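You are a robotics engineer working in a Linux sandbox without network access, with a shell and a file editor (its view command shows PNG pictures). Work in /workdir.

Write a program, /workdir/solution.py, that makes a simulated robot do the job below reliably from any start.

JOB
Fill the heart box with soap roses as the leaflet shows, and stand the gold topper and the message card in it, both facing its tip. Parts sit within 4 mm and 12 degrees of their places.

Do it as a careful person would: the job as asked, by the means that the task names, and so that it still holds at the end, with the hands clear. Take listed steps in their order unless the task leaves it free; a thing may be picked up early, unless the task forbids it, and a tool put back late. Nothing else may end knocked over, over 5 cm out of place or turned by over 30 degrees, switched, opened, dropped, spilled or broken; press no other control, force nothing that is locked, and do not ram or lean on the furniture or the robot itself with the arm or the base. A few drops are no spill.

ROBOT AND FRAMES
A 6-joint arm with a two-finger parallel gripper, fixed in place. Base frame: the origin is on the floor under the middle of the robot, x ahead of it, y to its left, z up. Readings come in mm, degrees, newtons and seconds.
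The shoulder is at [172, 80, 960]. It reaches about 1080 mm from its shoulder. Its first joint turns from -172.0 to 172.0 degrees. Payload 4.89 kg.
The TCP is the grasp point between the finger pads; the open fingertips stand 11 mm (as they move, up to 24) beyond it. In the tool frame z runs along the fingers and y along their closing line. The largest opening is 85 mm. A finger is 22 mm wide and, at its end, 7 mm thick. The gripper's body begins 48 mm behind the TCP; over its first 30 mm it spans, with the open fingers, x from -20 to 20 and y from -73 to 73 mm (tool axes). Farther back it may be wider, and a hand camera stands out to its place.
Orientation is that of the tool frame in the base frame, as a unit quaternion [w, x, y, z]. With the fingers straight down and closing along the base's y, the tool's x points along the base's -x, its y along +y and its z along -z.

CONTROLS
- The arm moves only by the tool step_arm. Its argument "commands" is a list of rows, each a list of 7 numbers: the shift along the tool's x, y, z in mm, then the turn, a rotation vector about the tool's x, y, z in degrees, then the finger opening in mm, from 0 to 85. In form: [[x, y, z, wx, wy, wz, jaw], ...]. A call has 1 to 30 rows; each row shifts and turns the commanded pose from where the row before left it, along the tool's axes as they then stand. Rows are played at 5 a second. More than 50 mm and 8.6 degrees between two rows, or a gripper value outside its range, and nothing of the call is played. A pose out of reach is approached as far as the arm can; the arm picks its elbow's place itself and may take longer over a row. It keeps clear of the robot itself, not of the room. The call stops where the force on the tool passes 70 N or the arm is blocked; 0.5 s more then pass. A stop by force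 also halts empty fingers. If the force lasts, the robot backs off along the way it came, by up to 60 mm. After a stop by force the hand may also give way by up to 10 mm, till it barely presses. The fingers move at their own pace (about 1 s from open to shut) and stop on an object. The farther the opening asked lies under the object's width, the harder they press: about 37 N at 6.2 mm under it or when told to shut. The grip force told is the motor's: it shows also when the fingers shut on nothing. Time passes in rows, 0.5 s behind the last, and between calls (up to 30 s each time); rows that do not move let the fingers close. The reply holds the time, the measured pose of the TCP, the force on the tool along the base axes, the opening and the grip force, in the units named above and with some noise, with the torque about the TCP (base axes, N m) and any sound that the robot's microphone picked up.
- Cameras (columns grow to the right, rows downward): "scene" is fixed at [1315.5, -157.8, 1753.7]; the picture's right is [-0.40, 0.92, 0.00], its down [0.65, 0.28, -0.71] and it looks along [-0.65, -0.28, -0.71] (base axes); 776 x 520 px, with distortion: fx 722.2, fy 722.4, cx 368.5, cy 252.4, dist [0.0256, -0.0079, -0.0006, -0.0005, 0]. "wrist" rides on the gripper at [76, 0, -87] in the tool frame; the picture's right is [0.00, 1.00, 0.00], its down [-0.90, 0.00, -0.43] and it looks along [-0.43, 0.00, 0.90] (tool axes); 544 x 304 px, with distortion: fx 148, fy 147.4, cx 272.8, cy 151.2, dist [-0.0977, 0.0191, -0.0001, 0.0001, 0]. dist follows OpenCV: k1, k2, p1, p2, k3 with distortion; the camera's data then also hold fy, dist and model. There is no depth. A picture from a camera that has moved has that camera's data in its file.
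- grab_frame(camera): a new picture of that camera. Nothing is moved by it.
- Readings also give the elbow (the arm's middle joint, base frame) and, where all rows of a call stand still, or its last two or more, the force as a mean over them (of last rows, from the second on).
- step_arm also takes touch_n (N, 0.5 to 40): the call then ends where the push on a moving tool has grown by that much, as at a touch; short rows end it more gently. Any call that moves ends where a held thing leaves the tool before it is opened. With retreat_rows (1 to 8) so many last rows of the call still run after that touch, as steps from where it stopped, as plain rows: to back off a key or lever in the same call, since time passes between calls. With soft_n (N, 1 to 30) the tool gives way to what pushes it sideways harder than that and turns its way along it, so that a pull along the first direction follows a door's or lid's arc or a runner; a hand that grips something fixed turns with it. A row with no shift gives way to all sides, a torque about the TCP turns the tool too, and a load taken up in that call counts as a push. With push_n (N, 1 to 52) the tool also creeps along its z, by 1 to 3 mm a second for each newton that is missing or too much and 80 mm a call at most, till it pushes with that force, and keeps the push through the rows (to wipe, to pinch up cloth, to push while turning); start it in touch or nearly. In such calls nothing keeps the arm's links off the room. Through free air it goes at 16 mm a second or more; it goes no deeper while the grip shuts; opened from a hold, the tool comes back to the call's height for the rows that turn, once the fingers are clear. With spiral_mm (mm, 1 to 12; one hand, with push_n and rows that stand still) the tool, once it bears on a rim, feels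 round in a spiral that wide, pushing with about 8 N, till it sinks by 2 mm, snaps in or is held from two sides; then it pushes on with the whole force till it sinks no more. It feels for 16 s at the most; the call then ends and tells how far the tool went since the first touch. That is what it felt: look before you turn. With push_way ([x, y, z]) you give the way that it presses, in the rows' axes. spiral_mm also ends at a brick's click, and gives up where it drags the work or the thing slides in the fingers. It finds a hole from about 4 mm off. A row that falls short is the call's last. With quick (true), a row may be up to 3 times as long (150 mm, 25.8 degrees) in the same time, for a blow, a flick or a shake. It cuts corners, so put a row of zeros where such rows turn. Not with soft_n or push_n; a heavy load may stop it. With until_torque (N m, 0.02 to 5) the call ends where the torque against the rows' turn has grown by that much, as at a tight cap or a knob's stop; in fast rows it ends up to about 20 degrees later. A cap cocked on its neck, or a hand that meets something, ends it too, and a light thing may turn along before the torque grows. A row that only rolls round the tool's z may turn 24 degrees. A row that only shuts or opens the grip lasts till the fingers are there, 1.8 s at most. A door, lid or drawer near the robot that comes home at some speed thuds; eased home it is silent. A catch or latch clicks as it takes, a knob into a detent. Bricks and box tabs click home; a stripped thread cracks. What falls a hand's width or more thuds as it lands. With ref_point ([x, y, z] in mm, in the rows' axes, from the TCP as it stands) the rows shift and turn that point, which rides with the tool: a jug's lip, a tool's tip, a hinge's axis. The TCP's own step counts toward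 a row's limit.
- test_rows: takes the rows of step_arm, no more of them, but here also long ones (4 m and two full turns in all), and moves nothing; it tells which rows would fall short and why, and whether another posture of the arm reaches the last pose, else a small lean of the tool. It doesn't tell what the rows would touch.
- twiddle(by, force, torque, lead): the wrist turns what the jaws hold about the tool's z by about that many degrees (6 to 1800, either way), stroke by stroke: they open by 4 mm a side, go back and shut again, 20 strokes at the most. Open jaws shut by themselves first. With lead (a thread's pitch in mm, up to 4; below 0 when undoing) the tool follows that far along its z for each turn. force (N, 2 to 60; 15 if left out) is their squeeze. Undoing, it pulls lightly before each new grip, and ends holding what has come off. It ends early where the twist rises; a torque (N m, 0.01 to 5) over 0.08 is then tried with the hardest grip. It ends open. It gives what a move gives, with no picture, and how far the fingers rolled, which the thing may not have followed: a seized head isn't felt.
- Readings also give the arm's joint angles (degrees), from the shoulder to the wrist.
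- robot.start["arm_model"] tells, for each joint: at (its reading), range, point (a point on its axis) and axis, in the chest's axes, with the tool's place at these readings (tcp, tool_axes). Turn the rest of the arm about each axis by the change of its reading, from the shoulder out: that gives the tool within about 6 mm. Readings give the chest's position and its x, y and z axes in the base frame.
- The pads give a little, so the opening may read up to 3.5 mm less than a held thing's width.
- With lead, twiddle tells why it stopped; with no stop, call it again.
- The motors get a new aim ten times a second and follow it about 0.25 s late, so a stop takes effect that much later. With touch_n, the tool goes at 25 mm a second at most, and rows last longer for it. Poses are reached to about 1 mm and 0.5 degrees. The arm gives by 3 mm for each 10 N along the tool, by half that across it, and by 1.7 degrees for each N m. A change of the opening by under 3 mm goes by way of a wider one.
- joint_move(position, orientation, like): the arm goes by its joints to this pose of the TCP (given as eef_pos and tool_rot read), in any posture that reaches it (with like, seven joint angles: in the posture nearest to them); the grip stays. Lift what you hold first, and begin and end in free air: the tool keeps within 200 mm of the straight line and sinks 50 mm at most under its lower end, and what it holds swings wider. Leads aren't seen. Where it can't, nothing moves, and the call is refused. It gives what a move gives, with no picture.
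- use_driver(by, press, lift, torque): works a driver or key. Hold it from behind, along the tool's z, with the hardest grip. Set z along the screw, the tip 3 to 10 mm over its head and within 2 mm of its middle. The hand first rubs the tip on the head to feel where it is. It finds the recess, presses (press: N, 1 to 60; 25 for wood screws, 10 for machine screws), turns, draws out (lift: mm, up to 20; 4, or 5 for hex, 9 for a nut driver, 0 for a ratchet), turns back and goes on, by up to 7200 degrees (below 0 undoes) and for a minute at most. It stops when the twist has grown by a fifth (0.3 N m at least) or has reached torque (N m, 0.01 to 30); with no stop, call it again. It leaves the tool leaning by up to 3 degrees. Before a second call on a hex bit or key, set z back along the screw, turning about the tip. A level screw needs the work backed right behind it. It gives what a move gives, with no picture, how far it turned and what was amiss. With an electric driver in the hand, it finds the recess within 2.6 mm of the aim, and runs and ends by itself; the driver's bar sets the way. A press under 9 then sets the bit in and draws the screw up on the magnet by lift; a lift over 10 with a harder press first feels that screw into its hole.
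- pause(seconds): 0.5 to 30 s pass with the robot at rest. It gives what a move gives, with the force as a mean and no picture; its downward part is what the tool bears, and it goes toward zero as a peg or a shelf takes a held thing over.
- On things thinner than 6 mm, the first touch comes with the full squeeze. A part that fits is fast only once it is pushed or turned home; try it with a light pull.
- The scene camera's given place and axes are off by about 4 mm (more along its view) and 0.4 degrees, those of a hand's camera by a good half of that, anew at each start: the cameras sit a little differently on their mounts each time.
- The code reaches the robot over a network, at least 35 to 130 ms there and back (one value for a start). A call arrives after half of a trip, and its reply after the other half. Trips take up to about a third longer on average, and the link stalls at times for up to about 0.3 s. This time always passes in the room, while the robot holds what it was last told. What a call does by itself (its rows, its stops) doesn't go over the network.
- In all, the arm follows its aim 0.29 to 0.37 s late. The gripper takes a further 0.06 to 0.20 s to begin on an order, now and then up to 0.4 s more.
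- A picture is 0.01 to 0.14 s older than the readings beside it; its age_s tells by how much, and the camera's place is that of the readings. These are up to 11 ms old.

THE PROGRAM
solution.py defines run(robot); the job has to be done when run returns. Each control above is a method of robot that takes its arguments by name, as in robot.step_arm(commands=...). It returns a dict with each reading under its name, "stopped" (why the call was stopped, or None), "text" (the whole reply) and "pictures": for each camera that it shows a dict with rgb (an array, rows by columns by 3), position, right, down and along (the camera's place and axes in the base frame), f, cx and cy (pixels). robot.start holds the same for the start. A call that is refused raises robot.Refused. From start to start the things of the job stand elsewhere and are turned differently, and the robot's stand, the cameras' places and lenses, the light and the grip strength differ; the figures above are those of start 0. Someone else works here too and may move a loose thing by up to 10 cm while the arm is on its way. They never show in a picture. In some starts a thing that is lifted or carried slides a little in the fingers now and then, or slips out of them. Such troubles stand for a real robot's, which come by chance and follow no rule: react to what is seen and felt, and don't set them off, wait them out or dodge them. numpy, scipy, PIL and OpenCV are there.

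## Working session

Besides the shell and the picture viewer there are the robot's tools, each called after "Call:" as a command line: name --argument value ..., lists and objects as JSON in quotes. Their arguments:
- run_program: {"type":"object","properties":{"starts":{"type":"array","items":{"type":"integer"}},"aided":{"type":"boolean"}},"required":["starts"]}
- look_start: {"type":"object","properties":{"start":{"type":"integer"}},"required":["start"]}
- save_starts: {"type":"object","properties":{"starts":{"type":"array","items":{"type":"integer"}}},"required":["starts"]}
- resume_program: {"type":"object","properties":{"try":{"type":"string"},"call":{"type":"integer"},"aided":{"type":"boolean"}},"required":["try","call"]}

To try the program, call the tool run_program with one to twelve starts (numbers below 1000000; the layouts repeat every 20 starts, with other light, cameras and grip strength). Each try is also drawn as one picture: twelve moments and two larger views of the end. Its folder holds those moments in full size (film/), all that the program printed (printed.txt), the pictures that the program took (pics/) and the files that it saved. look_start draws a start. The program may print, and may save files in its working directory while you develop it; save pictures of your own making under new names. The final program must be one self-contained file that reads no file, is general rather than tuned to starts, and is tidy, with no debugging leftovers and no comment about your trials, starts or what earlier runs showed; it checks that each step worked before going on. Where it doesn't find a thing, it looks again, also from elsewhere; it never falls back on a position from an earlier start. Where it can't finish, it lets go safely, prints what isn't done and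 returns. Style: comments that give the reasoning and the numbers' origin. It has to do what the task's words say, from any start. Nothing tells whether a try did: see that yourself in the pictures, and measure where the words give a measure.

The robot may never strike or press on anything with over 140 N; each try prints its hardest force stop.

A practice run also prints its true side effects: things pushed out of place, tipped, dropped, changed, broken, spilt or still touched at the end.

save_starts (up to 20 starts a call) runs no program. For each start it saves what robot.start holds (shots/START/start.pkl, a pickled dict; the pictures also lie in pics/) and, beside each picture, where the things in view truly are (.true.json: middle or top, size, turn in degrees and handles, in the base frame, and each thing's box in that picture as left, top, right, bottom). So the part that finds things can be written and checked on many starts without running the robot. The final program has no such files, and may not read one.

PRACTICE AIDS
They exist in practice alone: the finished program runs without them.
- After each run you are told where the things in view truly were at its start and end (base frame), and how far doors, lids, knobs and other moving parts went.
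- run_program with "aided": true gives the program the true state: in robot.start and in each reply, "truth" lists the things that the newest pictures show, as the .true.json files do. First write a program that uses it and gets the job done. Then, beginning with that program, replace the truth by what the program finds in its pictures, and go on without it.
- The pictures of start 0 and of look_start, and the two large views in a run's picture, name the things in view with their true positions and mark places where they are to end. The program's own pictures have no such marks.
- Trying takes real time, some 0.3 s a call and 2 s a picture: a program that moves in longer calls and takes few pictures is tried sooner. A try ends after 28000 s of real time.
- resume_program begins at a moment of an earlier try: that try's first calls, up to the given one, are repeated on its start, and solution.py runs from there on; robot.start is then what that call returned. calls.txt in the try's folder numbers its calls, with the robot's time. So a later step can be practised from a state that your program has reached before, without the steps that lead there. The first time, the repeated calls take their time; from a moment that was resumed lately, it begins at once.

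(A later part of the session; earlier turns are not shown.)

Call:
run_program --starts '[0,1,2,3,4,5]' --aided true

```text
start 0: the program ran to its end; ended at 433 s after 341 calls; force stops 0; side effects: none; picture: runs/006_start0/film.png
truly, at the start (base frame, mm): red soap rose middle [700.0, -580.0, 776.0], turned 180.0 degrees; red soap rose middle [816.0, -580.0, 776.0], turned 180.0 degrees; red soap rose middle [758.0, -522.0, 776.0], turned 180.0 degrees; pink soap rose middle [758.0, -580.0, 776.0], turned 180.0 degrees; red soap rose middle [700.0, -464.0, 776.0], turned 180.0 degrees; pink soap rose middle [816.0, -522.0, 776.0], turned 180.0 degrees; red soap rose middle [816.0, -464.0, 776.0], turned 180.0 degrees; red soap rose middle [262.0, -580.0, 776.0], turned 180.0 degrees; pink soap rose middle [320.0, -580.0, 776.0], turned 180.0 degrees; white soap rose middle [700.0, -522.0, 776.0], turned 180.0 degrees; pink soap rose middle [262.0, -522.0, 776.0], turned 180.0 degrees; red soap rose middle [204.0, -580.0, 776.0], turned 180.0 degrees; red soap rose middle [204.0, -522.0, 776.0], turned 180.0 degrees; pink soap rose middle [262.0, -464.0, 776.0], turned 180.0 degrees; red soap rose middle [320.0, -464.0, 776.0], turned 180.0 degrees; red soap rose middle [204.0, -464.0, 776.0], turned 180.0 degrees
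truly, at the end (base frame, mm): red soap rose middle [464.0, -579.0, 796.0], turned -180.0 degrees; red soap rose middle [558.0, -579.0, 796.0], turned -180.0 degrees; red soap rose middle [416.0, -532.0, 796.0], turned -179.0 degrees; pink soap rose middle [464.0, -532.0, 796.0], turned -180.0 degrees; red soap rose middle [510.0, -532.0, 796.0], turned -180.0 degrees; pink soap rose middle [558.0, -533.0, 796.0], turned 180.0 degrees; red soap rose middle [605.0, -532.0, 796.0], turned -180.0 degrees; red soap rose middle [416.0, -485.0, 796.0], turned -180.0 degrees; pink soap rose middle [464.0, -486.0, 796.0], turned -180.0 degrees; white soap rose middle [511.0, -486.0, 796.0], turned -180.0 degrees; pink soap rose middle [557.0, -485.0, 796.0], turned -180.0 degrees; red soap rose middle [605.0, -485.0, 796.0], turned -180.0 degrees; red soap rose middle [463.0, -439.0, 796.0], turned 179.0 degrees; pink soap rose middle [510.0, -439.0, 796.0], turned -180.0 degrees; red soap rose middle [558.0, -439.0, 796.0], turned 180.0 degrees; red soap rose middle [510.0, -392.0, 796.0], turned 180.0 degrees
412.1 [ 287.  -379.7  867.1] err [-0.5 -1.1  1.2] [ 0.11 -0.    0.11] w 30.1 0.0 F [0.3, 0.2, 0.6] [-0.01, -0.02, -0.01] None []
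go t=413.0 [ 286.5 -378.9  866.8] err [-0.6 -1.   1.2] [ 0.11 -0.    0.11] w 30.1 0.1 F [-0.1, 0.2, 0.6] [-0.01, 0.01, -0.01] None []
go t=415.7 [ 286.5 -378.9  866.8] err [-0.6 -1.   1.2] [ 0.11 -0.    0.11] w 1.4 29.6 F [0.0, 0.4, -1.1] [0.02, 0.02, 0.0] None []
go t=417.6 [ 286.5 -378.9 1006.8] err [ 0.5  0.6 -4.1] [-0.34 -0.11  0.11] w 0.0 29.6 F [-0.9, 0.7, -0.6] [0.03, -0.04, -0.01] stopped in row 5: the held thing left the tool; the commanded pose is now the measured one []
time_s: 417.6
eef_pos: [287.0, -378.3, 1002.7]
tool_rot: [0.001, -0.001, 1.0, -0.003]
ft_force: [-0.9, 0.7, -0.6]
torque: [0.03, -0.04, -0.01]
gripper_width: 0.0
grip_force: 29.6
joint angles: [-76.7, -6.5, 0.0, 117.1, 110.9, 90.0, -76.9]
elbow: [56.0, 48.7, 1381.3]
joints allow a turn about the tool's z of: [250.0, -90.0]
chest position: [-0.1, 0.1, 960.2]
chest axes: [[1.0, 0.0, 0.0], [0.0, 1.0, -0.0001], [0.0, 0.0001, 1.0]]
stopped in row 5: the held thing left the tool; the commanded pose is now the measured one
go t=419.8 [ 510.3 -568.4 1008. ] err [-1.9  2.3 -1.1] [ 0.11  0.23 -0.  ] w 0.0 29.7 F [-0.3, -0.2, -0.5] [0.02, 0.0, -0.02] None []
go t=421.2 [ 510.2 -568.3  920. ] err [-1.4  1.3 -1.1] [-0.11  0.11  0.11] w 0.0 29.3 F [0.5, -0.2, -0.4] [0.0, -0.01, -0.01] None []
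go t=422.1 [ 511.6 -569.6  921.1] err [-1.9  0.9 -1.3] [-0.11  0.    0.11] w 0.0 29.6 F [-0.3, 0.8, 0.3] [0.02, -0.03, -0.04] None []
go t=423.1 [ 512.1 -569.2  921.3] err [-2.4  0.5 -1.4] [-0.11  0.    0.11] w 0.0 30.0 F [-0.4, 0.1, 0.5] [0.04, 0.01, -0.01] None []
go t=424.1 [ 512.6 -568.8  921.4] err [-1.2 -0.2 -1.3] [-0.11  0.11  0.11] w 0.0 29.9 F [0.2, -0.1, -0.9] [-0.01, 0.01, 0.0] None []
go t=425.0 [ 511.4 -568.1  921.3] err [-1.4  0.3 -1.1] [-0.11  0.    0.11] w 0.0 29.3 F [0.6, -0.1, 0.0] [0.02, -0.02, -0.01] None []
go t=427.7 [ 511.4 -568.1  876.3] err [-1.8  0.7 -0.5] [-0.11  0.    0.11] w 0.0 29.9 F [0.3, -0.5, -0.6] [0.0, 0.0, -0.03] None []
SEAT card [ -0.6   0.9 -12.2]
go t=429.3 [ 511.4 -568.1  876.3] err [-1.8  0.7 -0.6] [-0.11  0.    0.11] w 24.6 0.1 F [1.0, -0.6, 0.0] [-0.03, -0.01, -0.01] None []
go t=430.5 [ 511.4 -568.1  946.3] err [-1.6 -0.3 -0.3] [-0.23  0.    0.11] w 24.6 0.1 F [-0.3, 0.3, -0.1] [-0.03, -0.01, 0.0] None []
go t=432.4 [ 510. -450. 1000.] err [-0.1 -1.   0. ] [-0.15 -0.06  0.08] w 24.6 0.0 F [-1.3, 0.5, -0.2] [-0.01, 0.01, 0.0] None []

start 1: the program ran to its end; ended at 429 s after 357 calls; force stops 0; side effects: none; picture: runs/006_start1/film.png
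truly, at the start (base frame, mm): red soap rose middle [700.0, -580.0, 776.0], turned 180.0 degrees; red soap rose middle [816.0, -580.0, 776.0], turned 180.0 degrees; red soap rose middle [758.0, -522.0, 776.0], turned 180.0 degrees; pink soap rose middle [758.0, -580.0, 776.0], turned 180.0 degrees; red soap rose middle [700.0, -464.0, 776.0], turned 180.0 degrees; pink soap rose middle [816.0, -522.0, 776.0], turned 180.0 degrees; red soap rose middle [816.0, -464.0, 776.0], turned 180.0 degrees; red soap rose middle [262.0, -580.0, 776.0], turned 180.0 degrees; pink soap rose middle [320.0, -580.0, 776.0], turned 180.0 degrees; white soap rose middle [700.0, -522.0, 776.0], turned 180.0 degrees; pink soap rose middle [262.0, -522.0, 776.0], turned 180.0 degrees; red soap rose middle [204.0, -580.0, 776.0], turned 180.0 degrees; red soap rose middle [204.0, -522.0, 776.0], turned 180.0 degrees; pink soap rose middle [262.0, -464.0, 776.0], turned 180.0 degrees; red soap rose middle [320.0, -464.0, 776.0], turned 180.0 degrees; red soap rose middle [204.0, -464.0, 776.0], turned 180.0 degrees
truly, at the end (base frame, mm): red soap rose middle [462.0, -582.0, 796.0], turned -179.0 degrees; red soap rose middle [556.0, -581.0, 796.0], turned -179.0 degrees; red soap rose middle [414.0, -536.0, 796.0], turned -179.0 degrees; pink soap rose middle [462.0, -536.0, 796.0], turned -179.0 degrees; red soap rose middle [509.0, -535.0, 796.0], turned -179.0 degrees; pink soap rose middle [556.0, -533.0, 796.0], turned -179.0 degrees; red soap rose middle [602.0, -532.0, 796.0], turned -179.0 degrees; red soap rose middle [421.0, -482.0, 808.0], turned 154.0 degrees; pink soap rose middle [461.0, -489.0, 796.0], turned -180.0 degrees; white soap rose middle [507.0, -487.0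, 796.0], turned -179.0 degrees; pink soap rose middle [554.0, -486.0, 796.0], turned 180.0 degrees; red soap rose middle [602.0, -485.0, 796.0], turned -179.0 degrees; red soap rose middle [460.0, -441.0, 796.0], turned -179.0 degrees; pink soap rose middle [506.0, -441.0, 796.0], turned -179.0 degrees; red soap rose middle [572.0, -445.0, 804.0], turned 84.0 degrees; red soap rose middle [509.0, -390.0, 805.0], turned 178.0 degrees
1  0.11] w 30.0 0.1 F [0.3, 0.6, 0.6] [-0.01, 0.01, 0.0] None []
go t=411.8 [ 286.3 -378.6  869.7] err [-0.1 -1.7 -1.4] [-0.   -0.23  0.11] w 30.0 0.1 F [0.3, -0.1, 0.3] [-0.04, 0.0, 0.0] None []
go t=414.0 [ 286.3 -378.6  869.7] err [ 0.  -1.7 -1.4] [-0.   -0.23  0.11] w 1.6 35.9 F [-0.2, -0.1, -0.1] [0.01, -0.03, 0.0] None []
go t=415.7 [ 286.3 -378.6 1009.7] err [-1.3 -1.   0.2] [-0.   -0.11  0.11] w 1.6 36.1 F [-0.6, 0.2, 1.2] [-0.01, -0.01, 0.02] None []
go t=418.0 [ 510.3 -568.4 1008. ] err [-1.9 -0.1 -1.2] [-0.   -0.23  0.11] w 1.6 35.6 F [0.4, -0.1, 0.5] [-0.02, -0.02, 0.01] None []
go t=419.3 [ 510.6 -568.7  920. ] err [-1.  -0.1 -0.1] [-0.   -0.23  0.11] w 1.6 36.0 F [-0.6, 0.5, -0.7] [-0.02, 0.02, 0.01] None []
go t=420.2 [ 511.6 -568.6  920.1] err [ 0.1 -0.6 -0.1] [-0.   -0.11  0.11] w 1.6 35.6 F [0.4, 0.4, 0.8] [-0.02, 0.02, 0.02] None []
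go t=421.1 [ 510.5 -568.1  920.1] err [-0.4 -0.4  0.2] [-0.   -0.23  0.11] w 1.6 35.8 F [0.1, 0.9, 0.4] [-0.01, 0.01, -0.02] None []
go t=421.9 [ 511.  -568.3  919.8] err [0.2 0.2 0.2] [-0.   -0.11  0.11] w 1.6 35.5 F [0.2, -0.3, 0.9] [0.03, 0.03, 0.01] None []
go t=422.8 [ 510.4 -568.9  919.8] err [ 0.5 -0.7  0.1] [-0.   -0.23  0.11] w 1.6 35.7 F [0.6, 0.3, 0.1] [0.01, 0.02, 0.03] None []
go t=424.2 [ 510.4 -568.9  874.8] err [ 0.2 -0.9 39.6] [-0.   -0.23  0.11] w 1.6 35.9 F [1.2, 0.8, 0.6] [0.0, 0.03, 0.0] stopped in row 2: the force on the tool changed by as much as was asked; the commanded pose now lies on the row's line, as far along as the tool got []
time_s: 424.2
eef_pos: [510.6, -569.8, 914.4]
tool_rot: [0.002, -0.001, 1.0, 0.0]
ft_force: [1.2, 0.8, 0.6]
torque: [0.0, 0.03, 0.0]
gripper_width: 1.6
grip_force: 35.9
joint angles: [-62.3, 36.1, 0.0, 76.0, 112.1, 89.9, -62.4]
elbow: [180.0, -217.2, 1304.8]
joints allow a turn about the tool's z of: [230.0, -110.0]
chest position: [-0.0, 0.2, 959.9]
chest axes: [[1.0, 0.0, 0.0], [0.0, 1.0, 0.0], [0.0, 0.0, 1.0]]
stopped in row 2: the force on the tool changed by as much as was asked; the commanded pose now lies on the row's line, as far along as the tool got
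SEAT card [ 0.  -1.1 26.1]
go t=425.8 [ 510.6 -569.8  914.4] err [0.1 0.  0. ] [0. 0. 0.] w 24.6 0.1 F [0.0, -0.9, -0.2] [0.03, -0.02, -0.01] None []
go t=426.9 [ 510.6 -569.8  984.4] err [-0.7 -0.7  0.6] [0. 0. 0.] w 24.6 0.0 F [-0.4, 0.4, -0.4] [0.02, -0.02, 0.02] None []
go t=428.8 [ 510. -450. 1000.] err [-0.9  0.8 -0.1] [-0.3  -0.12 -0.18] w 24.6 0.2 F [0.5, 0.7, 0.0] [0.01, -0.02, 0.01] None []

start 2: the program ran to its end; ended at 407 s after 336 calls; force stops 0; side effects: none; picture: runs/006_start2/film.png
truly, at the start (base frame, mm): red soap rose middle [700.0, -580.0, 776.0], turned 180.0 degrees; red soap rose middle [816.0, -580.0, 776.0], turned 180.0 degrees; red soap rose middle [758.0, -522.0, 776.0], turned 180.0 degrees; pink soap rose middle [758.0, -580.0, 776.0], turned 180.0 degrees; red soap rose middle [700.0, -464.0, 776.0], turned 180.0 degrees; pink soap rose middle [816.0, -522.0, 776.0], turned 180.0 degrees; red soap rose middle [816.0, -464.0, 776.0], turned 180.0 degrees; red soap rose middle [262.0, -580.0, 776.0], turned 180.0 degrees; pink soap rose middle [320.0, -580.0, 776.0], turned 180.0 degrees; white soap rose middle [700.0, -522.0, 776.0], turned 180.0 degrees; pink soap rose middle [262.0, -522.0, 776.0], turned 180.0 degrees; red soap rose middle [204.0, -580.0, 776.0], turned 180.0 degrees; red soap rose middle [204.0, -522.0, 776.0], turned 180.0 degrees; pink soap rose middle [262.0, -464.0, 776.0], turned 180.0 degrees; red soap rose middle [320.0, -464.0, 776.0], turned 180.0 degrees; red soap rose middle [204.0, -464.0, 776.0], turned 180.0 degrees
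truly, at the end (base frame, mm): red soap rose middle [462.0, -578.0, 796.0], turned 180.0 degrees; red soap rose middle [556.0, -578.0, 796.0], turned 180.0 degrees; red soap rose middle [416.0, -531.0, 796.0], turned 180.0 degrees; pink soap rose middle [462.0, -532.0, 796.0], turned -180.0 degrees; red soap rose middle [509.0, -531.0, 796.0], turned 180.0 degrees; pink soap rose middle [556.0, -531.0, 796.0], turned -180.0 degrees; red soap rose middle [603.0, -531.0, 796.0], turned 180.0 degrees; red soap rose middle [416.0, -485.0, 796.0], turned 180.0 degrees; pink soap rose middle [462.0, -485.0, 796.0], turned 180.0 degrees; white soap rose middle [510.0, -485.0, 796.0], turned 180.0 degrees; pink soap rose middle [556.0, -484.0, 796.0], turned 180.0 degrees; red soap rose middle [603.0, -484.0, 796.0], turned -180.0 degrees; red soap rose middle [462.0, -438.0, 796.0], turned 180.0 degrees; pink soap rose middle [509.0, -437.0, 796.0], turned -180.0 degrees; red soap rose middle [557.0, -437.0, 796.0], turned 180.0 degrees; red soap rose middle [510.0, -390.0, 796.0], turned 180.0 degrees
4] w 30.2 0.0 F [0.2, 1.3, -0.4] [0.04, -0.01, -0.02] None []
go t=390.4 [ 284.  -379.7  868.1] err [ 2.   0.1 -0.1] [ 0.11 -0.23 -0.34] w 30.2 0.1 F [-0.5, 0.2, 0.0] [0.0, 0.01, -0.01] None []
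go t=392.6 [ 284.  -379.7  868.1] err [ 2.1 -0.7  0. ] [ 0.11 -0.23 -0.34] w 1.7 37.4 F [-0.2, 0.0, 0.3] [0.02, -0.01, 0.01] None []
go t=394.3 [ 284.  -379.7 1008.1] err [1.7 0.  1.3] [ 0.11 -0.23 -0.34] w 1.7 37.5 F [0.3, 0.9, 0.2] [-0.01, 0.0, 0.04] None []
go t=396.4 [ 510.3 -568.4 1008. ] err [ 3.9 -1.7  2.8] [-0.   -0.23 -0.34] w 1.7 38.1 F [0.2, 0.2, -0.6] [0.01, -0.01, -0.03] None []
go t=397.7 [ 510.4 -568.8  920. ] err [ 1.5 -0.1  0.8] [ 0.11 -0.23 -0.34] w 1.7 37.9 F [0.5, 0.3, 0.5] [0.03, 0.01, -0.02] None []
go t=398.6 [ 508.9 -568.7  919.2] err [ 1.9 -0.2  0.2] [ 0.11 -0.23 -0.34] w 1.7 37.7 F [-0.1, 1.3, -0.7] [0.06, -0.01, 0.0] None []
go t=399.5 [ 508.5 -568.6  919.8] err [ 1.3 -1.3  0.5] [ 0.11 -0.23 -0.34] w 1.7 37.5 F [-1.1, -0.1, -0.6] [0.01, -0.03, 0.01] None []
go t=400.4 [ 509.1 -567.5  919.5] err [ 1.  -1.1  0.8] [ 0.11 -0.23 -0.34] w 1.7 37.9 F [-0.3, 0.1, -0.5] [0.01, -0.01, 0.02] None []
go t=401.2 [ 509.4 -567.7  919.2] err [ 1.5 -1.2 -0.1] [ 0.11 -0.23 -0.34] w 1.7 37.7 F [-0.2, 0.0, 0.1] [-0.02, 0.03, -0.01] None []
go t=402.6 [ 509.4 -567.7  874.2] err [ 1.7 -1.2 39.8] [-0.   -0.23 -0.34] w 1.7 38.0 F [0.0, 0.6, 1.6] [0.03, 0.0, 0.02] stopped in row 2: the force on the tool changed by as much as was asked; the commanded pose now lies on the row's line, as far along as the tool got []
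time_s: 402.6
eef_pos: [511.1, -568.9, 914.0]
tool_rot: [0.002, 0.003, 1.0, 0.0]
ft_force: [0.0, 0.6, 1.6]
torque: [0.03, 0.0, 0.02]
gripper_width: 1.7
grip_force: 38.0
joint angles: [-62.3, 36.0, 0.0, 76.1, 112.3, 89.7, -62.0]
elbow: [183.5, -216.3, 1305.6]
joints allow a turn about the tool's z of: [230.0, -110.0]
chest position: [0.0, 0.1, 960.0]
chest axes: [[1.0, 0.0, 0.0], [0.0, 1.0, 0.0], [0.0, 0.0, 1.0]]
stopped in row 2: the force on the tool changed by as much as was asked; the commanded pose now lies on the row's line, as far along as the tool got
SEAT card [ 0.7 -0.1 25.9]
go t=404.2 [ 511.1 -568.9  914. ] err [0. 0. 0.] [ 0.11 -0.    0.  ] w 24.5 0.1 F [0.0, -0.2, -0.3] [0.0, 0.01, 0.04] None []
go t=405.2 [ 511.1 -568.9  984. ] err [-1.1 -0.5 -0.3] [0. 0. 0.] w 24.5 0.0 F [-0.4, 0.2, 0.7] [-0.02, 0.01, 0.0] None []
go t=407.1 [ 510. -450. 1000.] err [-1.5 -1.2  0.6] [ 0.11 -0.04  0.23] w 24.5 0.0 F [0.3, 0.2, 0.8] [0.01, 0.01, 0.03] None []

start 3: the program ran to its end; ended at 438 s after 361 calls; force stops 0; side effects: none; picture: runs/006_start3/film.png
truly, at the start (base frame, mm): red soap rose middle [700.0, -580.0, 776.0], turned 180.0 degrees; red soap rose middle [816.0, -580.0, 776.0], turned 180.0 degrees; red soap rose middle [758.0, -522.0, 776.0], turned 180.0 degrees; pink soap rose middle [758.0, -580.0, 776.0], turned 180.0 degrees; red soap rose middle [700.0, -464.0, 776.0], turned 180.0 degrees; pink soap rose middle [816.0, -522.0, 776.0], turned 180.0 degrees; red soap rose middle [816.0, -464.0, 776.0], turned 180.0 degrees; red soap rose middle [262.0, -580.0, 776.0], turned 180.0 degrees; pink soap rose middle [320.0, -580.0, 776.0], turned 180.0 degrees; white soap rose middle [700.0, -522.0, 776.0], turned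 180.0 degrees; pink soap rose middle [262.0, -522.0, 776.0], turned 180.0 degrees; red soap rose middle [204.0, -580.0, 776.0], turned 180.0 degrees; red soap rose middle [204.0, -522.0, 776.0], turned 180.0 degrees; pink soap rose middle [262.0, -464.0, 776.0], turned 180.0 degrees; red soap rose middle [320.0, -464.0, 776.0], turned 180.0 degrees; red soap rose middle [204.0, -464.0, 776.0], turned 180.0 degrees
truly, at the end (base frame, mm): red soap rose middle [464.0, -578.0, 796.0], turned 180.0 degrees; red soap rose middle [558.0, -578.0, 796.0], turned 179.0 degrees; red soap rose middle [423.0, -534.0, 804.0], turned -143.0 degrees; pink soap rose middle [464.0, -530.0, 796.0], turned -180.0 degrees; red soap rose middle [510.0, -530.0, 796.0], turned 180.0 degrees; pink soap rose middle [557.0, -532.0, 796.0], turned -180.0 degrees; red soap rose middle [605.0, -531.0, 796.0], turned 179.0 degrees; red soap rose middle [417.0, -483.0, 796.0], turned -180.0 degrees; pink soap rose middle [463.0, -484.0, 796.0], turned 180.0 degrees; white soap rose middle [511.0, -485.0, 796.0], turned 180.0 degrees; pink soap rose middle [558.0, -484.0, 796.0], turned -180.0 degrees; red soap rose middle [605.0, -484.0, 796.0], turned 180.0 degrees; red soap rose middle [463.0, -438.0, 796.0], turned 180.0 degrees; pink soap rose middle [510.0, -438.0, 796.0], turned 180.0 degrees; red soap rose middle [558.0, -438.0, 796.0], turned 180.0 degrees; red soap rose middle [511.0, -390.0, 796.0], turned 180.0 degrees
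 ] w 30.1 0.0 F [-0.4, -0.8, 0.3] [0.02, 0.0, 0.01] None []
go t=420.6 [ 287.5 -380.5  867.6] err [-1.8  0.3  0.3] [ 0.11 -0.11  0.  ] w 30.1 0.0 F [0.4, -0.2, -0.3] [-0.03, -0.01, 0.01] None []
go t=422.9 [ 287.5 -380.5  867.6] err [-2.1  1.   0.3] [0. 0. 0.] w 1.7 25.0 F [-0.1, 0.4, 1.0] [-0.05, 0.01, 0.02] None []
go t=424.6 [ 287.5 -380.5 1007.6] err [-2.6  1.1  0. ] [ 0.11 -0.    0.  ] w 1.7 24.9 F [0.5, 1.0, -0.3] [0.01, 0.01, -0.02] None []
go t=426.9 [ 510.3 -568.4 1008. ] err [-1.8  2.8  2.6] [-0.11  0.    0.  ] w 1.7 24.7 F [-0.2, 0.1, 0.3] [-0.01, -0.03, -0.02] None []
go t=428.2 [ 509.7 -567.9  920. ] err [-0.7  2.8 -1.1] [-0.11  0.    0.  ] w 1.7 25.0 F [0.5, -0.5, 0.5] [-0.01, 0.03, -0.03] None []
go t=429.1 [ 510.4 -570.7  921.1] err [-1.2  3.1 -0.7] [-0.11  0.    0.  ] w 1.7 25.4 F [0.6, 0.0, -0.9] [-0.02, -0.02, 0.02] None []
go t=430.0 [ 510.9 -571.   920.7] err [-1.1  2.7  0.6] [-0.11  0.    0.  ] w 1.7 25.0 F [0.7, 0.4, 0.4] [0.02, 0.02, 0.01] None []
go t=431.0 [ 510.8 -570.6  919.4] err [-1.1  2.4 -1.1] [-0.11  0.    0.  ] w 1.7 25.0 F [-0.4, 0.4, -1.1] [-0.02, -0.01, 0.03] None []
go t=431.9 [ 510.8 -570.3  921.1] err [-1.   1.8 -0.5] [-0.11  0.    0.  ] w 1.7 24.7 F [-0.4, 0.5, -0.3] [-0.01, 0.02, 0.03] None []
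go t=433.3 [ 510.8 -570.3  876.1] err [-0.7  2.1 37.6] [-0.23  0.    0.  ] w 1.7 25.2 F [-0.2, -0.4, 1.6] [-0.01, 0.01, -0.02] stopped in row 2: the force on the tool changed by as much as was asked; the commanded pose now lies on the row's line, as far along as the tool got []
time_s: 433.3
eef_pos: [510.1, -568.2, 913.7]
tool_rot: [0.0, 0.0, 1.0, -0.002]
ft_force: [-0.2, -0.4, 1.6]
torque: [-0.01, 0.01, -0.02]
gripper_width: 1.7
grip_force: 25.2
joint angles: [-62.2, 35.9, 0.0, 76.4, 112.4, 90.1, -62.2]
elbow: [180.3, -216.3, 1306.2]
joints allow a turn about the tool's z of: [230.0, -110.0]
chest position: [-0.1, 0.1, 959.9]
chest axes: [[1.0, 0.0, 0.0], [0.0, 1.0, 0.0], [0.0, 0.0, 1.0]]
stopped in row 2: the force on the tool changed by as much as was asked; the commanded pose now lies on the row's line, as far along as the tool got
SEAT card [ 0.4 -0.3 25.8]
go t=435.0 [ 510.1 -568.2  913.7] err [0. 0. 0.] [0. 0. 0.] w 24.7 0.1 F [-0.1, -0.3, 0.4] [-0.01, 0.0, 0.0] None []
go t=436.1 [ 510.1 -568.2  983.7] err [-1.5  0.5 -0.9] [0. 0. 0.] w 24.7 0.0 F [0.1, -1.0, 0.4] [0.01, -0.03, -0.02] None []
go t=438.1 [ 510. -450. 1000.] err [0.6 0.3 3.3] [-0.19 -0.17  0.23] w 24.7 0.0 F [0.1, -0.8, 0.1] [-0.04, -0.03, 0.0] None []

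start 4: the program ran to its end; ended at 405 s after 344 calls; force stops 0; side effects: none; picture: runs/006_start4/film.png
truly, at the start (base frame, mm): red soap rose middle [700.0, -580.0, 776.0], turned 180.0 degrees; red soap rose middle [816.0, -580.0, 776.0], turned 180.0 degrees; red soap rose middle [758.0, -522.0, 776.0], turned 180.0 degrees; pink soap rose middle [758.0, -580.0, 776.0], turned 180.0 degrees; red soap rose middle [700.0, -464.0, 776.0], turned 180.0 degrees; pink soap rose middle [816.0, -522.0, 776.0], turned 180.0 degrees; red soap rose middle [816.0, -464.0, 776.0], turned 180.0 degrees; red soap rose middle [262.0, -580.0, 776.0], turned 180.0 degrees; pink soap rose middle [320.0, -580.0, 776.0], turned 180.0 degrees; white soap rose middle [700.0, -522.0, 776.0], turned 180.0 degrees; pink soap rose middle [262.0, -522.0, 776.0], turned 180.0 degrees; red soap rose middle [204.0, -580.0, 776.0], turned 180.0 degrees; red soap rose middle [204.0, -522.0, 776.0], turned 180.0 degrees; pink soap rose middle [262.0, -464.0, 776.0], turned 180.0 degrees; red soap rose middle [320.0, -464.0, 776.0], turned 180.0 degrees; red soap rose middle [204.0, -464.0, 776.0], turned 180.0 degrees
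truly, at the end (base frame, mm): red soap rose middle [464.0, -578.0, 796.0], turned -180.0 degrees; red soap rose middle [556.0, -578.0, 796.0], turned 180.0 degrees; red soap rose middle [417.0, -531.0, 796.0], turned 178.0 degrees; pink soap rose middle [463.0, -531.0, 796.0], turned 180.0 degrees; red soap rose middle [511.0, -531.0, 796.0], turned -180.0 degrees; pink soap rose middle [557.0, -531.0, 796.0], turned -180.0 degrees; red soap rose middle [604.0, -532.0, 796.0], turned -180.0 degrees; red soap rose middle [416.0, -484.0, 796.0], turned 180.0 degrees; pink soap rose middle [464.0, -484.0, 796.0], turned -179.0 degrees; white soap rose middle [511.0, -485.0, 796.0], turned 180.0 degrees; pink soap rose middle [557.0, -486.0, 796.0], turned -179.0 degrees; red soap rose middle [605.0, -485.0, 796.0], turned 180.0 degrees; red soap rose middle [464.0, -437.0, 796.0], turned 180.0 degrees; pink soap rose middle [510.0, -438.0, 796.0], turned -180.0 degrees; red soap rose middle [557.0, -439.0, 796.0], turned -180.0 degrees; red soap rose middle [511.0, -392.0, 796.0], turned -180.0 degrees
0.2 0.1 F [-0.9, 0.2, 0.4] [0.02, -0.04, 0.04] None []
go t=388.5 [ 286.1 -379.3  869.4] err [-0.4 -0.2 -1.3] [0.   0.23 0.34] w 30.2 0.0 F [0.2, -0.4, -0.4] [0.03, -0.02, 0.0] None []
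go t=390.6 [ 286.1 -379.3  869.4] err [-0.4 -0.4 -1.2] [ 0.23 -0.23  0.23] w 1.6 20.7 F [0.0, -0.8, 0.1] [-0.04, 0.01, 0.0] None []
go t=392.3 [ 286.1 -379.3 1009.4] err [-1.3  0.9  2.7] [ 0.34 -0.23  0.34] w 1.6 20.9 F [0.6, 0.6, -0.7] [-0.01, 0.0, 0.03] None []
go t=394.4 [ 510.3 -568.4 1008. ] err [ 0.4  0.7 -0.7] [ 0.34 -0.23  0.34] w 1.6 20.7 F [-0.2, -0.5, 0.7] [-0.01, -0.02, 0.0] None []
go t=395.8 [ 510.  -568.1  920. ] err [-1.   2.1 -2.3] [ 0.34 -0.23  0.34] w 1.6 21.3 F [0.0, 0.1, 0.4] [0.0, 0.03, 0.01] None []
go t=396.6 [ 511.  -570.2  922.3] err [-0.1  1.2 -1.4] [ 0.34 -0.23  0.34] w 1.6 20.8 F [-0.2, -0.3, 0.1] [-0.01, 0.0, 0.0] None []
go t=397.5 [ 510.1 -569.3  921.4] err [-0.4  0.7 -1.1] [ 0.34 -0.23  0.34] w 1.6 20.6 F [-0.6, -0.6, 0.0] [0.01, -0.02, -0.02] None []
go t=398.4 [ 510.4 -568.8  921.1] err [-0.7  0.2 -0.9] [ 0.34 -0.23  0.34] w 1.6 21.2 F [0.5, 0.5, 0.1] [-0.01, 0.01, -0.01] None []
go t=399.2 [ 510.7 -568.3  920.9] err [-0.9  1.   0.5] [ 0.23 -0.23  0.34] w 1.6 20.5 F [0.1, 0.0, 0.1] [0.0, 0.02, 0.01] None []
go t=400.7 [ 510.7 -568.3  875.9] err [-1.5  1.8 38.2] [ 0.34 -0.23  0.34] w 1.6 21.3 F [-0.4, 0.3, 0.8] [-0.05, -0.04, 0.01] stopped in row 2: the force on the tool changed by as much as was asked; the commanded pose now lies on the row's line, as far along as the tool got []
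time_s: 400.7
eef_pos: [509.2, -566.5, 914.1]
tool_rot: [0.002, -0.003, 1.0, 0.003]
ft_force: [-0.4, 0.3, 0.8]
torque: [-0.05, -0.04, 0.01]
gripper_width: 1.6
grip_force: 21.3
joint angles: [-62.4, 35.7, 0.0, 76.6, 112.2, 89.7, -62.7]
elbow: [180.2, -215.6, 1305.0]
joints allow a turn about the tool's z of: [230.0, -110.0]
chest position: [0.0, -0.0, 960.0]
chest axes: [[1.0, 0.0, 0.0], [0.0, 1.0, 0.0], [0.0, 0.0, 1.0]]
stopped in row 2: the force on the tool changed by as much as was asked; the commanded pose now lies on the row's line, as far along as the tool got
SEAT card [-0.8  1.6 25.9]
go t=402.2 [ 509.2 -566.5  914.1] err [0. 0. 0.] [0. 0. 0.] w 24.7 0.1 F [-0.4, 0.7, 0.7] [-0.02, 0.0, -0.04] None []
go t=403.3 [ 509.2 -566.5  984.1] err [ 1.  -3.1 -1.8] [-0.11 -0.   -0.  ] w 24.7 0.0 F [-0.2, 1.1, 0.6] [0.01, -0.03, 0.01] None []
go t=405.1 [ 510. -450. 1000.] err [ 3.1 -4.1 -2.1] [-0.02  0.26 -0.39] w 24.7 0.0 F [0.2, 0.2, 0.3] [0.01, 0.0, -0.01] None []

start 5: the program ran to its end; ended at 429 s after 338 calls; force stops 0; side effects: none; picture: runs/006_start5/film.png
truly, at the start (base frame, mm): red soap rose middle [700.0, -580.0, 776.0], turned 180.0 degrees; red soap rose middle [816.0, -580.0, 776.0], turned 180.0 degrees; red soap rose middle [758.0, -522.0, 776.0], turned 180.0 degrees; pink soap rose middle [758.0, -580.0, 776.0], turned 180.0 degrees; red soap rose middle [700.0, -464.0, 776.0], turned 180.0 degrees; pink soap rose middle [816.0, -522.0, 776.0], turned 180.0 degrees; red soap rose middle [816.0, -464.0, 776.0], turned 180.0 degrees; red soap rose middle [262.0, -580.0, 776.0], turned 180.0 degrees; pink soap rose middle [320.0, -580.0, 776.0], turned 180.0 degrees; white soap rose middle [700.0, -522.0,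 776.0], turned 180.0 degrees; pink soap rose middle [262.0, -522.0, 776.0], turned 180.0 degrees; red soap rose middle [204.0, -580.0, 776.0], turned 180.0 degrees; red soap rose middle [204.0, -522.0, 776.0], turned 180.0 degrees; pink soap rose middle [262.0, -464.0, 776.0], turned 180.0 degrees; red soap rose middle [320.0, -464.0, 776.0], turned 180.0 degrees; red soap rose middle [204.0, -464.0, 776.0], turned 180.0 degrees
truly, at the end (base frame, mm): red soap rose middle [464.0, -579.0, 796.0], turned 180.0 degrees; red soap rose middle [557.0, -579.0, 796.0], turned 180.0 degrees; red soap rose middle [416.0, -532.0, 796.0], turned -180.0 degrees; pink soap rose middle [463.0, -532.0, 796.0], turned 180.0 degrees; red soap rose middle [510.0, -533.0, 796.0], turned -180.0 degrees; pink soap rose middle [557.0, -532.0, 796.0], turned -179.0 degrees; red soap rose middle [605.0, -532.0, 796.0], turned -180.0 degrees; red soap rose middle [416.0, -486.0, 796.0], turned 180.0 degrees; pink soap rose middle [463.0, -486.0, 796.0], turned -180.0 degrees; white soap rose middle [510.0, -486.0, 796.0], turned -180.0 degrees; pink soap rose middle [557.0, -485.0, 796.0], turned 180.0 degrees; red soap rose middle [604.0, -486.0, 796.0], turned -180.0 degrees; red soap rose middle [462.0, -438.0, 796.0], turned -180.0 degrees; pink soap rose middle [510.0, -439.0, 796.0], turned -179.0 degrees; red soap rose middle [556.0, -439.0, 796.0], turned 180.0 degrees; red soap rose middle [510.0, -391.0, 796.0], turned -180.0 degrees
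] w 30.2 0.0 F [0.8, 0.5, -0.1] [0.0, 0.02, 0.0] None []
go t=409.7 [ 285.8 -376.7  888.2] err [ 0.1 -2.4 -0.2] [ 0.    0.11 -0.23] w 30.2 0.1 F [0.0, 0.5, -0.3] [0.03, -0.01, 0.01] None []
go t=410.7 [ 285.9 -377.6  888.2] err [-0.  -1.4 -0.2] [ 0.    0.11 -0.23] w 30.2 0.0 F [0.1, -0.4, -1.2] [-0.01, 0.0, 0.0] None []
go t=411.7 [ 286.  -378.6  888.2] err [ 0.2 -1.  -0.3] [ 0.    0.11 -0.23] w 30.2 0.0 F [0.3, 0.8, 0.0] [0.01, 0.02, 0.01] None []
go t=412.7 [ 286. -380.  868.] err [ 0.5 -2.4 -0.3] [ 0.    0.11 -0.23] w 30.2 0.1 F [0.4, 0.0, 0.9] [-0.01, 0.01, 0.03] None []
go t=413.7 [ 285.5 -377.6  868.3] err [ 0.2 -2.3  0. ] [ 0.    0.11 -0.23] w 30.2 0.0 F [-0.3, 0.0, 0.4] [0.03, -0.01, 0.0] None []
go t=416.0 [ 285.5 -377.6  868.3] err [ 0.2 -2.3  0.1] [ 0.    0.11 -0.23] w 1.7 32.6 F [0.7, -0.2, 0.3] [0.01, 0.03, 0.02] None []
go t=417.7 [ 285.5 -377.6 1008.3] err [ 2.8 -0.3 -2.4] [ 0.    0.11 -0.23] w 1.7 33.2 F [0.9, 0.1, -0.4] [-0.05, -0.04, -0.01] None []
go t=420.0 [ 510.3 -568.4 1008. ] err [ 1.7 -3.  -2.7] [ 0.    0.11 -0.23] w 1.7 32.9 F [0.2, -0.2, -0.1] [0.01, 0.0, 0.05] None []
go t=421.4 [ 510.  -568.3  920. ] err [ 0.2  0.  -2.4] [-0.11  0.11 -0.23] w 1.7 32.6 F [0.0, -0.6, -0.3] [-0.02, 0.02, -0.01] None []
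go t=423.8 [ 510.  -568.3  875. ] err [ 0.7 -1.  13.3] [ 0.    0.11 -0.23] w 1.7 32.8 F [-0.2, 0.5, 1.3] [0.0, -0.03, -0.01] stopped in row 5: the force on the tool changed by as much as was asked; the commanded pose now lies on the row's line, as far along as the tool got []
time_s: 423.8
eef_pos: [510.7, -569.3, 888.3]
tool_rot: [-0.001, 0.002, 1.0, 0.0]
ft_force: [-0.2, 0.5, 1.3]
torque: [0.0, -0.03, -0.01]
gripper_width: 1.7
grip_force: 32.8
joint angles: [-62.2, 37.5, 0.0, 77.6, 115.1, 90.1, -62.0]
elbow: [188.7, -227.2, 1293.5]
joints allow a turn about the tool's z of: [230.0, -110.0]
chest position: [-0.0, -0.0, 960.0]
chest axes: [[1.0, 0.0, 0.0], [0.0, 1.0, 0.0], [0.0, 0.0, 1.0]]
stopped in row 5: the force on the tool changed by as much as was asked; the commanded pose now lies on the row's line, as far along as the tool got
SEAT card [ 0.7 -1.  -0.1]
go t=425.5 [ 510.7 -569.3  888.3] err [0. 0. 0.] [0. 0. 0.] w 24.7 0.0 F [-0.2, 0.5, 0.5] [0.01, 0.0, 0.0] None []
go t=426.7 [ 510.7 -569.3  958.3] err [-2.2  1.5 -0.2] [-0.11 -0.11  0.  ] w 24.7 0.1 F [0.1, 0.1, 0.8] [-0.03, -0.01, -0.01] None []
go t=428.7 [ 510. -450. 1000.] err [-0.5 -0.1  0.2] [-0.04 -0.11  0.18] w 24.7 0.0 F [0.4, -0.1, 0.3] [0.01, 0.0, 0.02] None []
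```

```bash
cd /workdir; for s in 0 1 2 3 4 5; do echo "== $s"; grep -E "^(HELD|SEAT)|^go.*left the tool" runs/006_start$s/printed.txt | sed -E 's/^go.*left the tool.*/LEFT/' | tr -s ' ' | tr '\n' ';' | sed 's/;HELD/\nH/g; s/SEAT/S/g'; echo; done | cut -c1-190
```

```text
== 0
HELD 0 [ -0.4 -0.4 -25.5] 0 35.1 19.0;S 0 [ 0.5 -2.2 -0.1]
H 1 [ 0.7 -0.4 -25.4] 1 35.2 16.6;S 1 [-0.5 0.1 0. ]
H 2 [ -0.2 -0.6 -25.5] 1 35.4 17.3;S 2 [ 0.8 -0.6 -0.2]
H 3 [ -0.4 0.6 -25.8] 0 35.3 16.5;S 3 [ 0.1 -1. -0.2]
H 4 [ -1. -0.5 -25.5] 1 35.2 17.4;S 4 [-0.3 -0.2 -0.2]
H 5 [ -1.3 -1.8 -25.2] 1 35.0 17.6;S 5 [-0.1 0.7 0.1]
H 6 [ 0.8 0.6 -25.1] 1 35.2 19.6;S 6 [-1.1 -0.2 -0.2]
H 7 [ 0.5 0.1 -25.4] 0 35.1 17.5;S 7 [0.9 0.2 0. ]
H 8 [ 0.1 0.1 -25.2] 0 35.2 17.4;S 8 [-0.7 0.2 -0.1]
H 9 [ 0.6 -0.1 -25.7] 1 35.3 17.9;S 9 [-0.4 -0.4 0.1]
H 10 [ -0.3 -0.4 -25.7] 0 35.2 17.7;S 10 [ 1.5 -0.9 -0.2]
H 11 [ 0.1 -0.1 -25. ] 0 35.0 17.7;S 11 [-0.2 -0. -0.3]
H 12 [ 0.5 0.2 -25.8] 0 35.2 17.5;S 12 [ 1.9 -0.4 0.2]
H 13 [ -0.1 -0.9 -25. ] 0 35.3 17.6;S 13 [-2. -1.1 0. ]
H 14 [ 0.2 0.3 -25.7] 0 35.2 16.7;S 14 [ 0.2 -1. 0. ]
H 15 [ -0.4 -0.6 -25.4] 1 34.8 17.7;S 15 [ 0.6 -0.4 -0.3];S top [-0.2 -0.1 -0.1];LEFT;S card [ -0.6 0.9 -12.2];
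== 1
HELD 0 [ -0.1 0.7 -26. ] 0 35.1 16.5;S 0 [-0.7 0.2 -0.2]
H 1 [ -0.3 0.1 -25.3] 1 35.4 16.4;S 1 [ 0.6 -1.1 0. ]
H 2 [ 0.6 0.3 -25.4] 0 35.2 16.5;S 2 [0.5 1. 0. ]
H 3 [ 0.4 0.4 -25.2] 0 35.1 16.2;S 3 [ 0.6 -0.3 -0.3]
H 4 [ -0.1 -0. -25.6] 0 35.4 16.8;S 4 [ 0. -0.3 -0.3]
H 5 [ 0.4 -0.3 -25.8] 0 35.2 16.5;S 5 [-0.6 0.9 0. ]
H 6 [ -0.3 -0.5 -25.3] 0 35.2 16.6;S 6 [-0.1 0.2 0.3]
H 7 [ 0.3 -0.4 -25.3] 1 35.3 16.2;S 7 [ 0.8 -0.2 -0.2]
H 8 [ 0.4 0.1 -24.9] 1 35.2 16.5;S 8 [-1.1 0.7 -0.3]
H 9 [ -0.1 -0.8 -25.5] 0 35.2 16.1;S 9 [ 0.8 -1.2 -0.1]
H 10 [ -0.4 -0.3 -25.2] 0 35.2 17.0;S 10 [-0.2 0.7 -0.2]
H 11 [ -3. -1.7 -24.4] 8 34.8 14.7;S 11 [ 0.9 -0.9 20.4]
H 12 [ -0.5 -0.1 -25. ] 0 35.2 16.7;S 12 [ 0.5 0.8 -0.1]
H 13 [ -0.3 -0.9 -25.2] 1 35.3 17.0;S 13 [ 0.4 -0.3 12.4]
H 14 [ -0.4 -0.5 -25.4] 1 35.3 16.7;S 14 [ 0.1 0.7 21.7]
H 15 [ 0.2 -0.1 -24.5] 6 35.4 15.9;S 15 [-0.8 0.3 20.3];LEFT;S top [ -0.9 0.2 -16.2];S card [ 0. -1.1 26.1];
== 2
HELD 0 [ -0.3 0.4 -25.2] 1 35.2 17.8;S 0 [ 1.3 -0.4 -0.1]
H 1 [ 0.2 0.2 -25.5] 0 35.0 18.0;S 1 [-0.3 0.1 -0.1]
H 2 [ -0.1 -0.7 -25.6] 1 35.2 14.7;S 2 [-0.3 1. -0.3]
H 3 [ -0.9 -1.2 -25. ] 1 35.3 14.6;S 3 [ 0. -0.6 -0.2]
H 4 [ 0.4 0.3 -26.1] 0 35.0 17.1;S 4 [-0.7 -0.3 -0.1]
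H 5 [ -0.3 0. -25.4] 0 35.0 17.5;S 5 [-1. 0.1 -0.3]
H 6 [ -0.5 0.3 -25.1] 0 35.2 17.0;S 6 [-0.2 0. -0.1]
H 7 [ -0.1 0. -25.6] 0 35.2 17.2;S 7 [ 0.7 0.5 -0.2]
H 8 [ -0.2 0.4 -25.7] 0 35.3 17.0;S 8 [ 0.4 0.4 -0.1]
H 9 [ 0.3 -0.1 -25. ] 0 35.4 17.4;S 9 [-1.3 0.2 -0.1]
H 10 [ -0.2 -0.6 -25.8] 0 35.1 16.8;S 10 [-1. 0.1 0. ]
H 11 [ 0.7 0.6 -25.5] 0 35.2 17.1;S 11 [ 0.2 -0.4 -0.1]
H 12 [ -0.2 -1.1 -25.3] 1 35.3 17.1;S 12 [ 0.5 1. -0.2]
H 13 [ -0.1 -0.5 -25.4] 0 35.5 17.2;S 13 [-0.7 -0.9 0. ]
H 14 [ 0.1 0.6 -25.7] 0 35.2 17.3;S 14 [-0.1 1.3 -0.2]
H 15 [ -0.1 0.6 -25.7] 0 35.3 17.1;S 15 [ 0.1 0.3 -0.3];S top [-1.7 1.4 -0.2];S card [ 0.7 -0.1 25.9];
== 3
HELD 0 [ 0. -0.6 -25.2] 0 35.1 17.4;S 0 [ 1.4 -1.3 -0.3]
H 1 [ 0.5 -0.1 -25.7] 0 35.2 17.5;S 1 [-0.2 1.4 -0.1]
H 2 [ -0.2 -0.6 -25.5] 0 35.4 15.3;S 2 [-0.5 -0.9 0. ]
H 3 [ -0.2 -0.1 -25.7] 0 35.2 16.6;S 3 [-0.2 -0.6 -0.1]
H 4 [ -0.8 -0. -25.3] 0 35.0 17.9;S 4 [ 1. 1.1 -0.3]
H 5 [ -0.3 -0.3 -25. ] 1 35.1 17.0;S 5 [-0.7 -0.6 -0.2]
H 6 [ 0.6 0.4 -25.3] 1 35.4 17.7;S 6 [ 0.5 -2.1 -0.3]
H 7 [ 1. 1.1 -25.4] 1 35.1 17.2;S 7 [ 0.5 -0.7 0. ]
H 8 [ -0.9 -0.9 -25. ] 1 35.1 14.3;S 8 [-0.7 -0.4 22.2]
H 9 [ -0.1 -0.1 -25.4] 0 35.2 17.2;S 9 [-1.2 0.6 -0.2]
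H 10 [ 0.1 0. -25.6] 1 35.2 15.3;S 10 [-0.1 0.8 -0.2]
H 11 [ 0.6 0. -25.7] 0 35.1 17.4;S 11 [0.4 2.1 0. ]
H 12 [ -0.4 -0.3 -25.3] 0 35.5 14.9;S 12 [-0.2 1.1 0.1]
H 13 [ -0.2 0.5 -25.3] 0 35.2 16.8;S 13 [-1.2 -0.3 -0.6]
H 14 [ 0. 0.7 -25.2] 1 35.3 16.9;S 14 [ 0.7 -0.4 -0.2]
H 15 [ -0.1 0.6 -25.9] 0 35.5 16.9;S 15 [ 0.9 0.3 -0.2];S top [ 0.9 -0.3 0.2];S card [ 0.4 -0.3 25.8];
== 4
HELD 0 [ -0.6 -0.8 -25.6] 0 35.1 15.0;S 0 [ 1.9 -1. 0.2]
H 1 [ -0.1 0. -25.3] 0 35.3 15.5;S 1 [ 0. -1.2 0. ]
H 2 [ 0.8 0.4 -25.2] 1 35.1 14.8;S 2 [-0.1 -0.1 -0.7]
H 3 [ 0.5 0.5 -25.4] 0 35.5 14.7;S 3 [2. 1.3 0. ]
H 4 [ -0.2 -0.4 -25.3] 1 35.0 15.6;S 4 [ 0.8 -1.8 -0.3]
H 5 [ 0.4 -0.5 -26. ] 1 35.2 15.6;S 5 [-0.8 -0.1 -0.2]
H 6 [ 0.2 -0.3 -25.5] 0 35.3 15.3;S 6 [ 0.3 0. -0.1]
H 7 [ -0.8 -0.2 -25.7] 0 35.4 16.4;S 7 [-1.3 -0.2 -0.1]
H 8 [ -1.9 -1.7 -24.2] 7 34.7 13.1;S 8 [ 0.2 0.2 20.5]
H 9 [ 0. -0.5 -25. ] 1 35.1 15.3;S 9 [ 0.2 0.4 -0.3]
H 10 [ 0.6 0. -25.7] 1 35.2 14.8;S 10 [-1.1 -0.6 -0.2]
H 11 [ 0.4 -0.3 -26.2] 0 35.4 15.5;S 11 [-0.9 -0.3 0.2]
H 12 [ -1.5 -1.1 -25.2] 6 35.3 15.0;S 12 [ 0.2 0.4 20.1]
H 13 [ 0.4 0.3 -24.9] 1 35.4 15.3;S 13 [ 0.1 0.3 -0.4]
H 14 [ -0.1 0.2 -24.9] 0 35.2 14.9;S 14 [ 0.2 -0.5 -0.3]
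H 15 [ -0.3 0.2 -25.8] 1 35.3 15.2;S 15 [ 1. -0.4 -0.1];S top [ 0.3 -0.1 -0.3];S card [-0.8 1.6 25.9];
== 5
HELD 0 [ -0.1 0.2 -25.2] 0 35.3 12.4;S 0 [-0.1 -0.6 -0.1]
H 1 [ 0.9 0.3 -25.1] 0 35.4 11.6;S 1 [ 0.1 0.3 -0.1]
H 2 [ -0.1 0.2 -25.2] 0 35.4 12.2;S 2 [ 0. 0.2 -0.4]
H 3 [ -1.4 -0.2 -25.2] 1 35.5 12.0;S 3 [-0.8 0.2 -0.5]
H 4 [ 1.3 0.7 -25.2] 0 35.3 11.3;S 4 [ 1.1 -0.7 21.4]
H 5 [ -0.4 -0.2 -25.2] 0 35.4 12.2;S 5 [ 1.5 -1.2 21.4]
H 6 [ -0.1 0. -25.2] 1 35.1 12.9;S 6 [0.1 0. 0. ]
H 7 [ 0.4 0.2 -25.5] 0 35.1 13.5;S 7 [-0.6 -0.2 0.1]
H 8 [ -0.8 -0.4 -25.6] 1 35.2 12.6;S 8 [-1.2 1.1 -0.5]
H 9 [ -0.2 -0.2 -25. ] 0 35.1 11.8;S 9 [-0.5 -0.4 -0.4]
H 10 [ -0.3 0. -25.4] 1 35.2 11.3;S 10 [-0.8 0.2 -0.3]
H 11 [ 0.5 -0.2 -25.2] 0 35.2 11.6;S 11 [-0.6 -1.4 -0.7]
H 12 [ -0.5 -0.5 -25.6] 0 35.4 13.0;S 12 [-0.2 -1.5 0. ]
H 13 [ 0.9 0.3 -25.3] 0 35.3 11.3;S 13 [-1.5 0.4 -0.3]
H 14 [ 0. -0.5 -25.6] 0 35.2 11.7;S 14 [-0.5 -0.5 -0.4]
H 15 [ -0.4 0.5 -25.9] 0 35.0 11.5;S 15 [ 0.3 0.3 -0.4];S top [ 0.4 -0.6 -0.2];S card [ 0.7 -1. -0.1];
```

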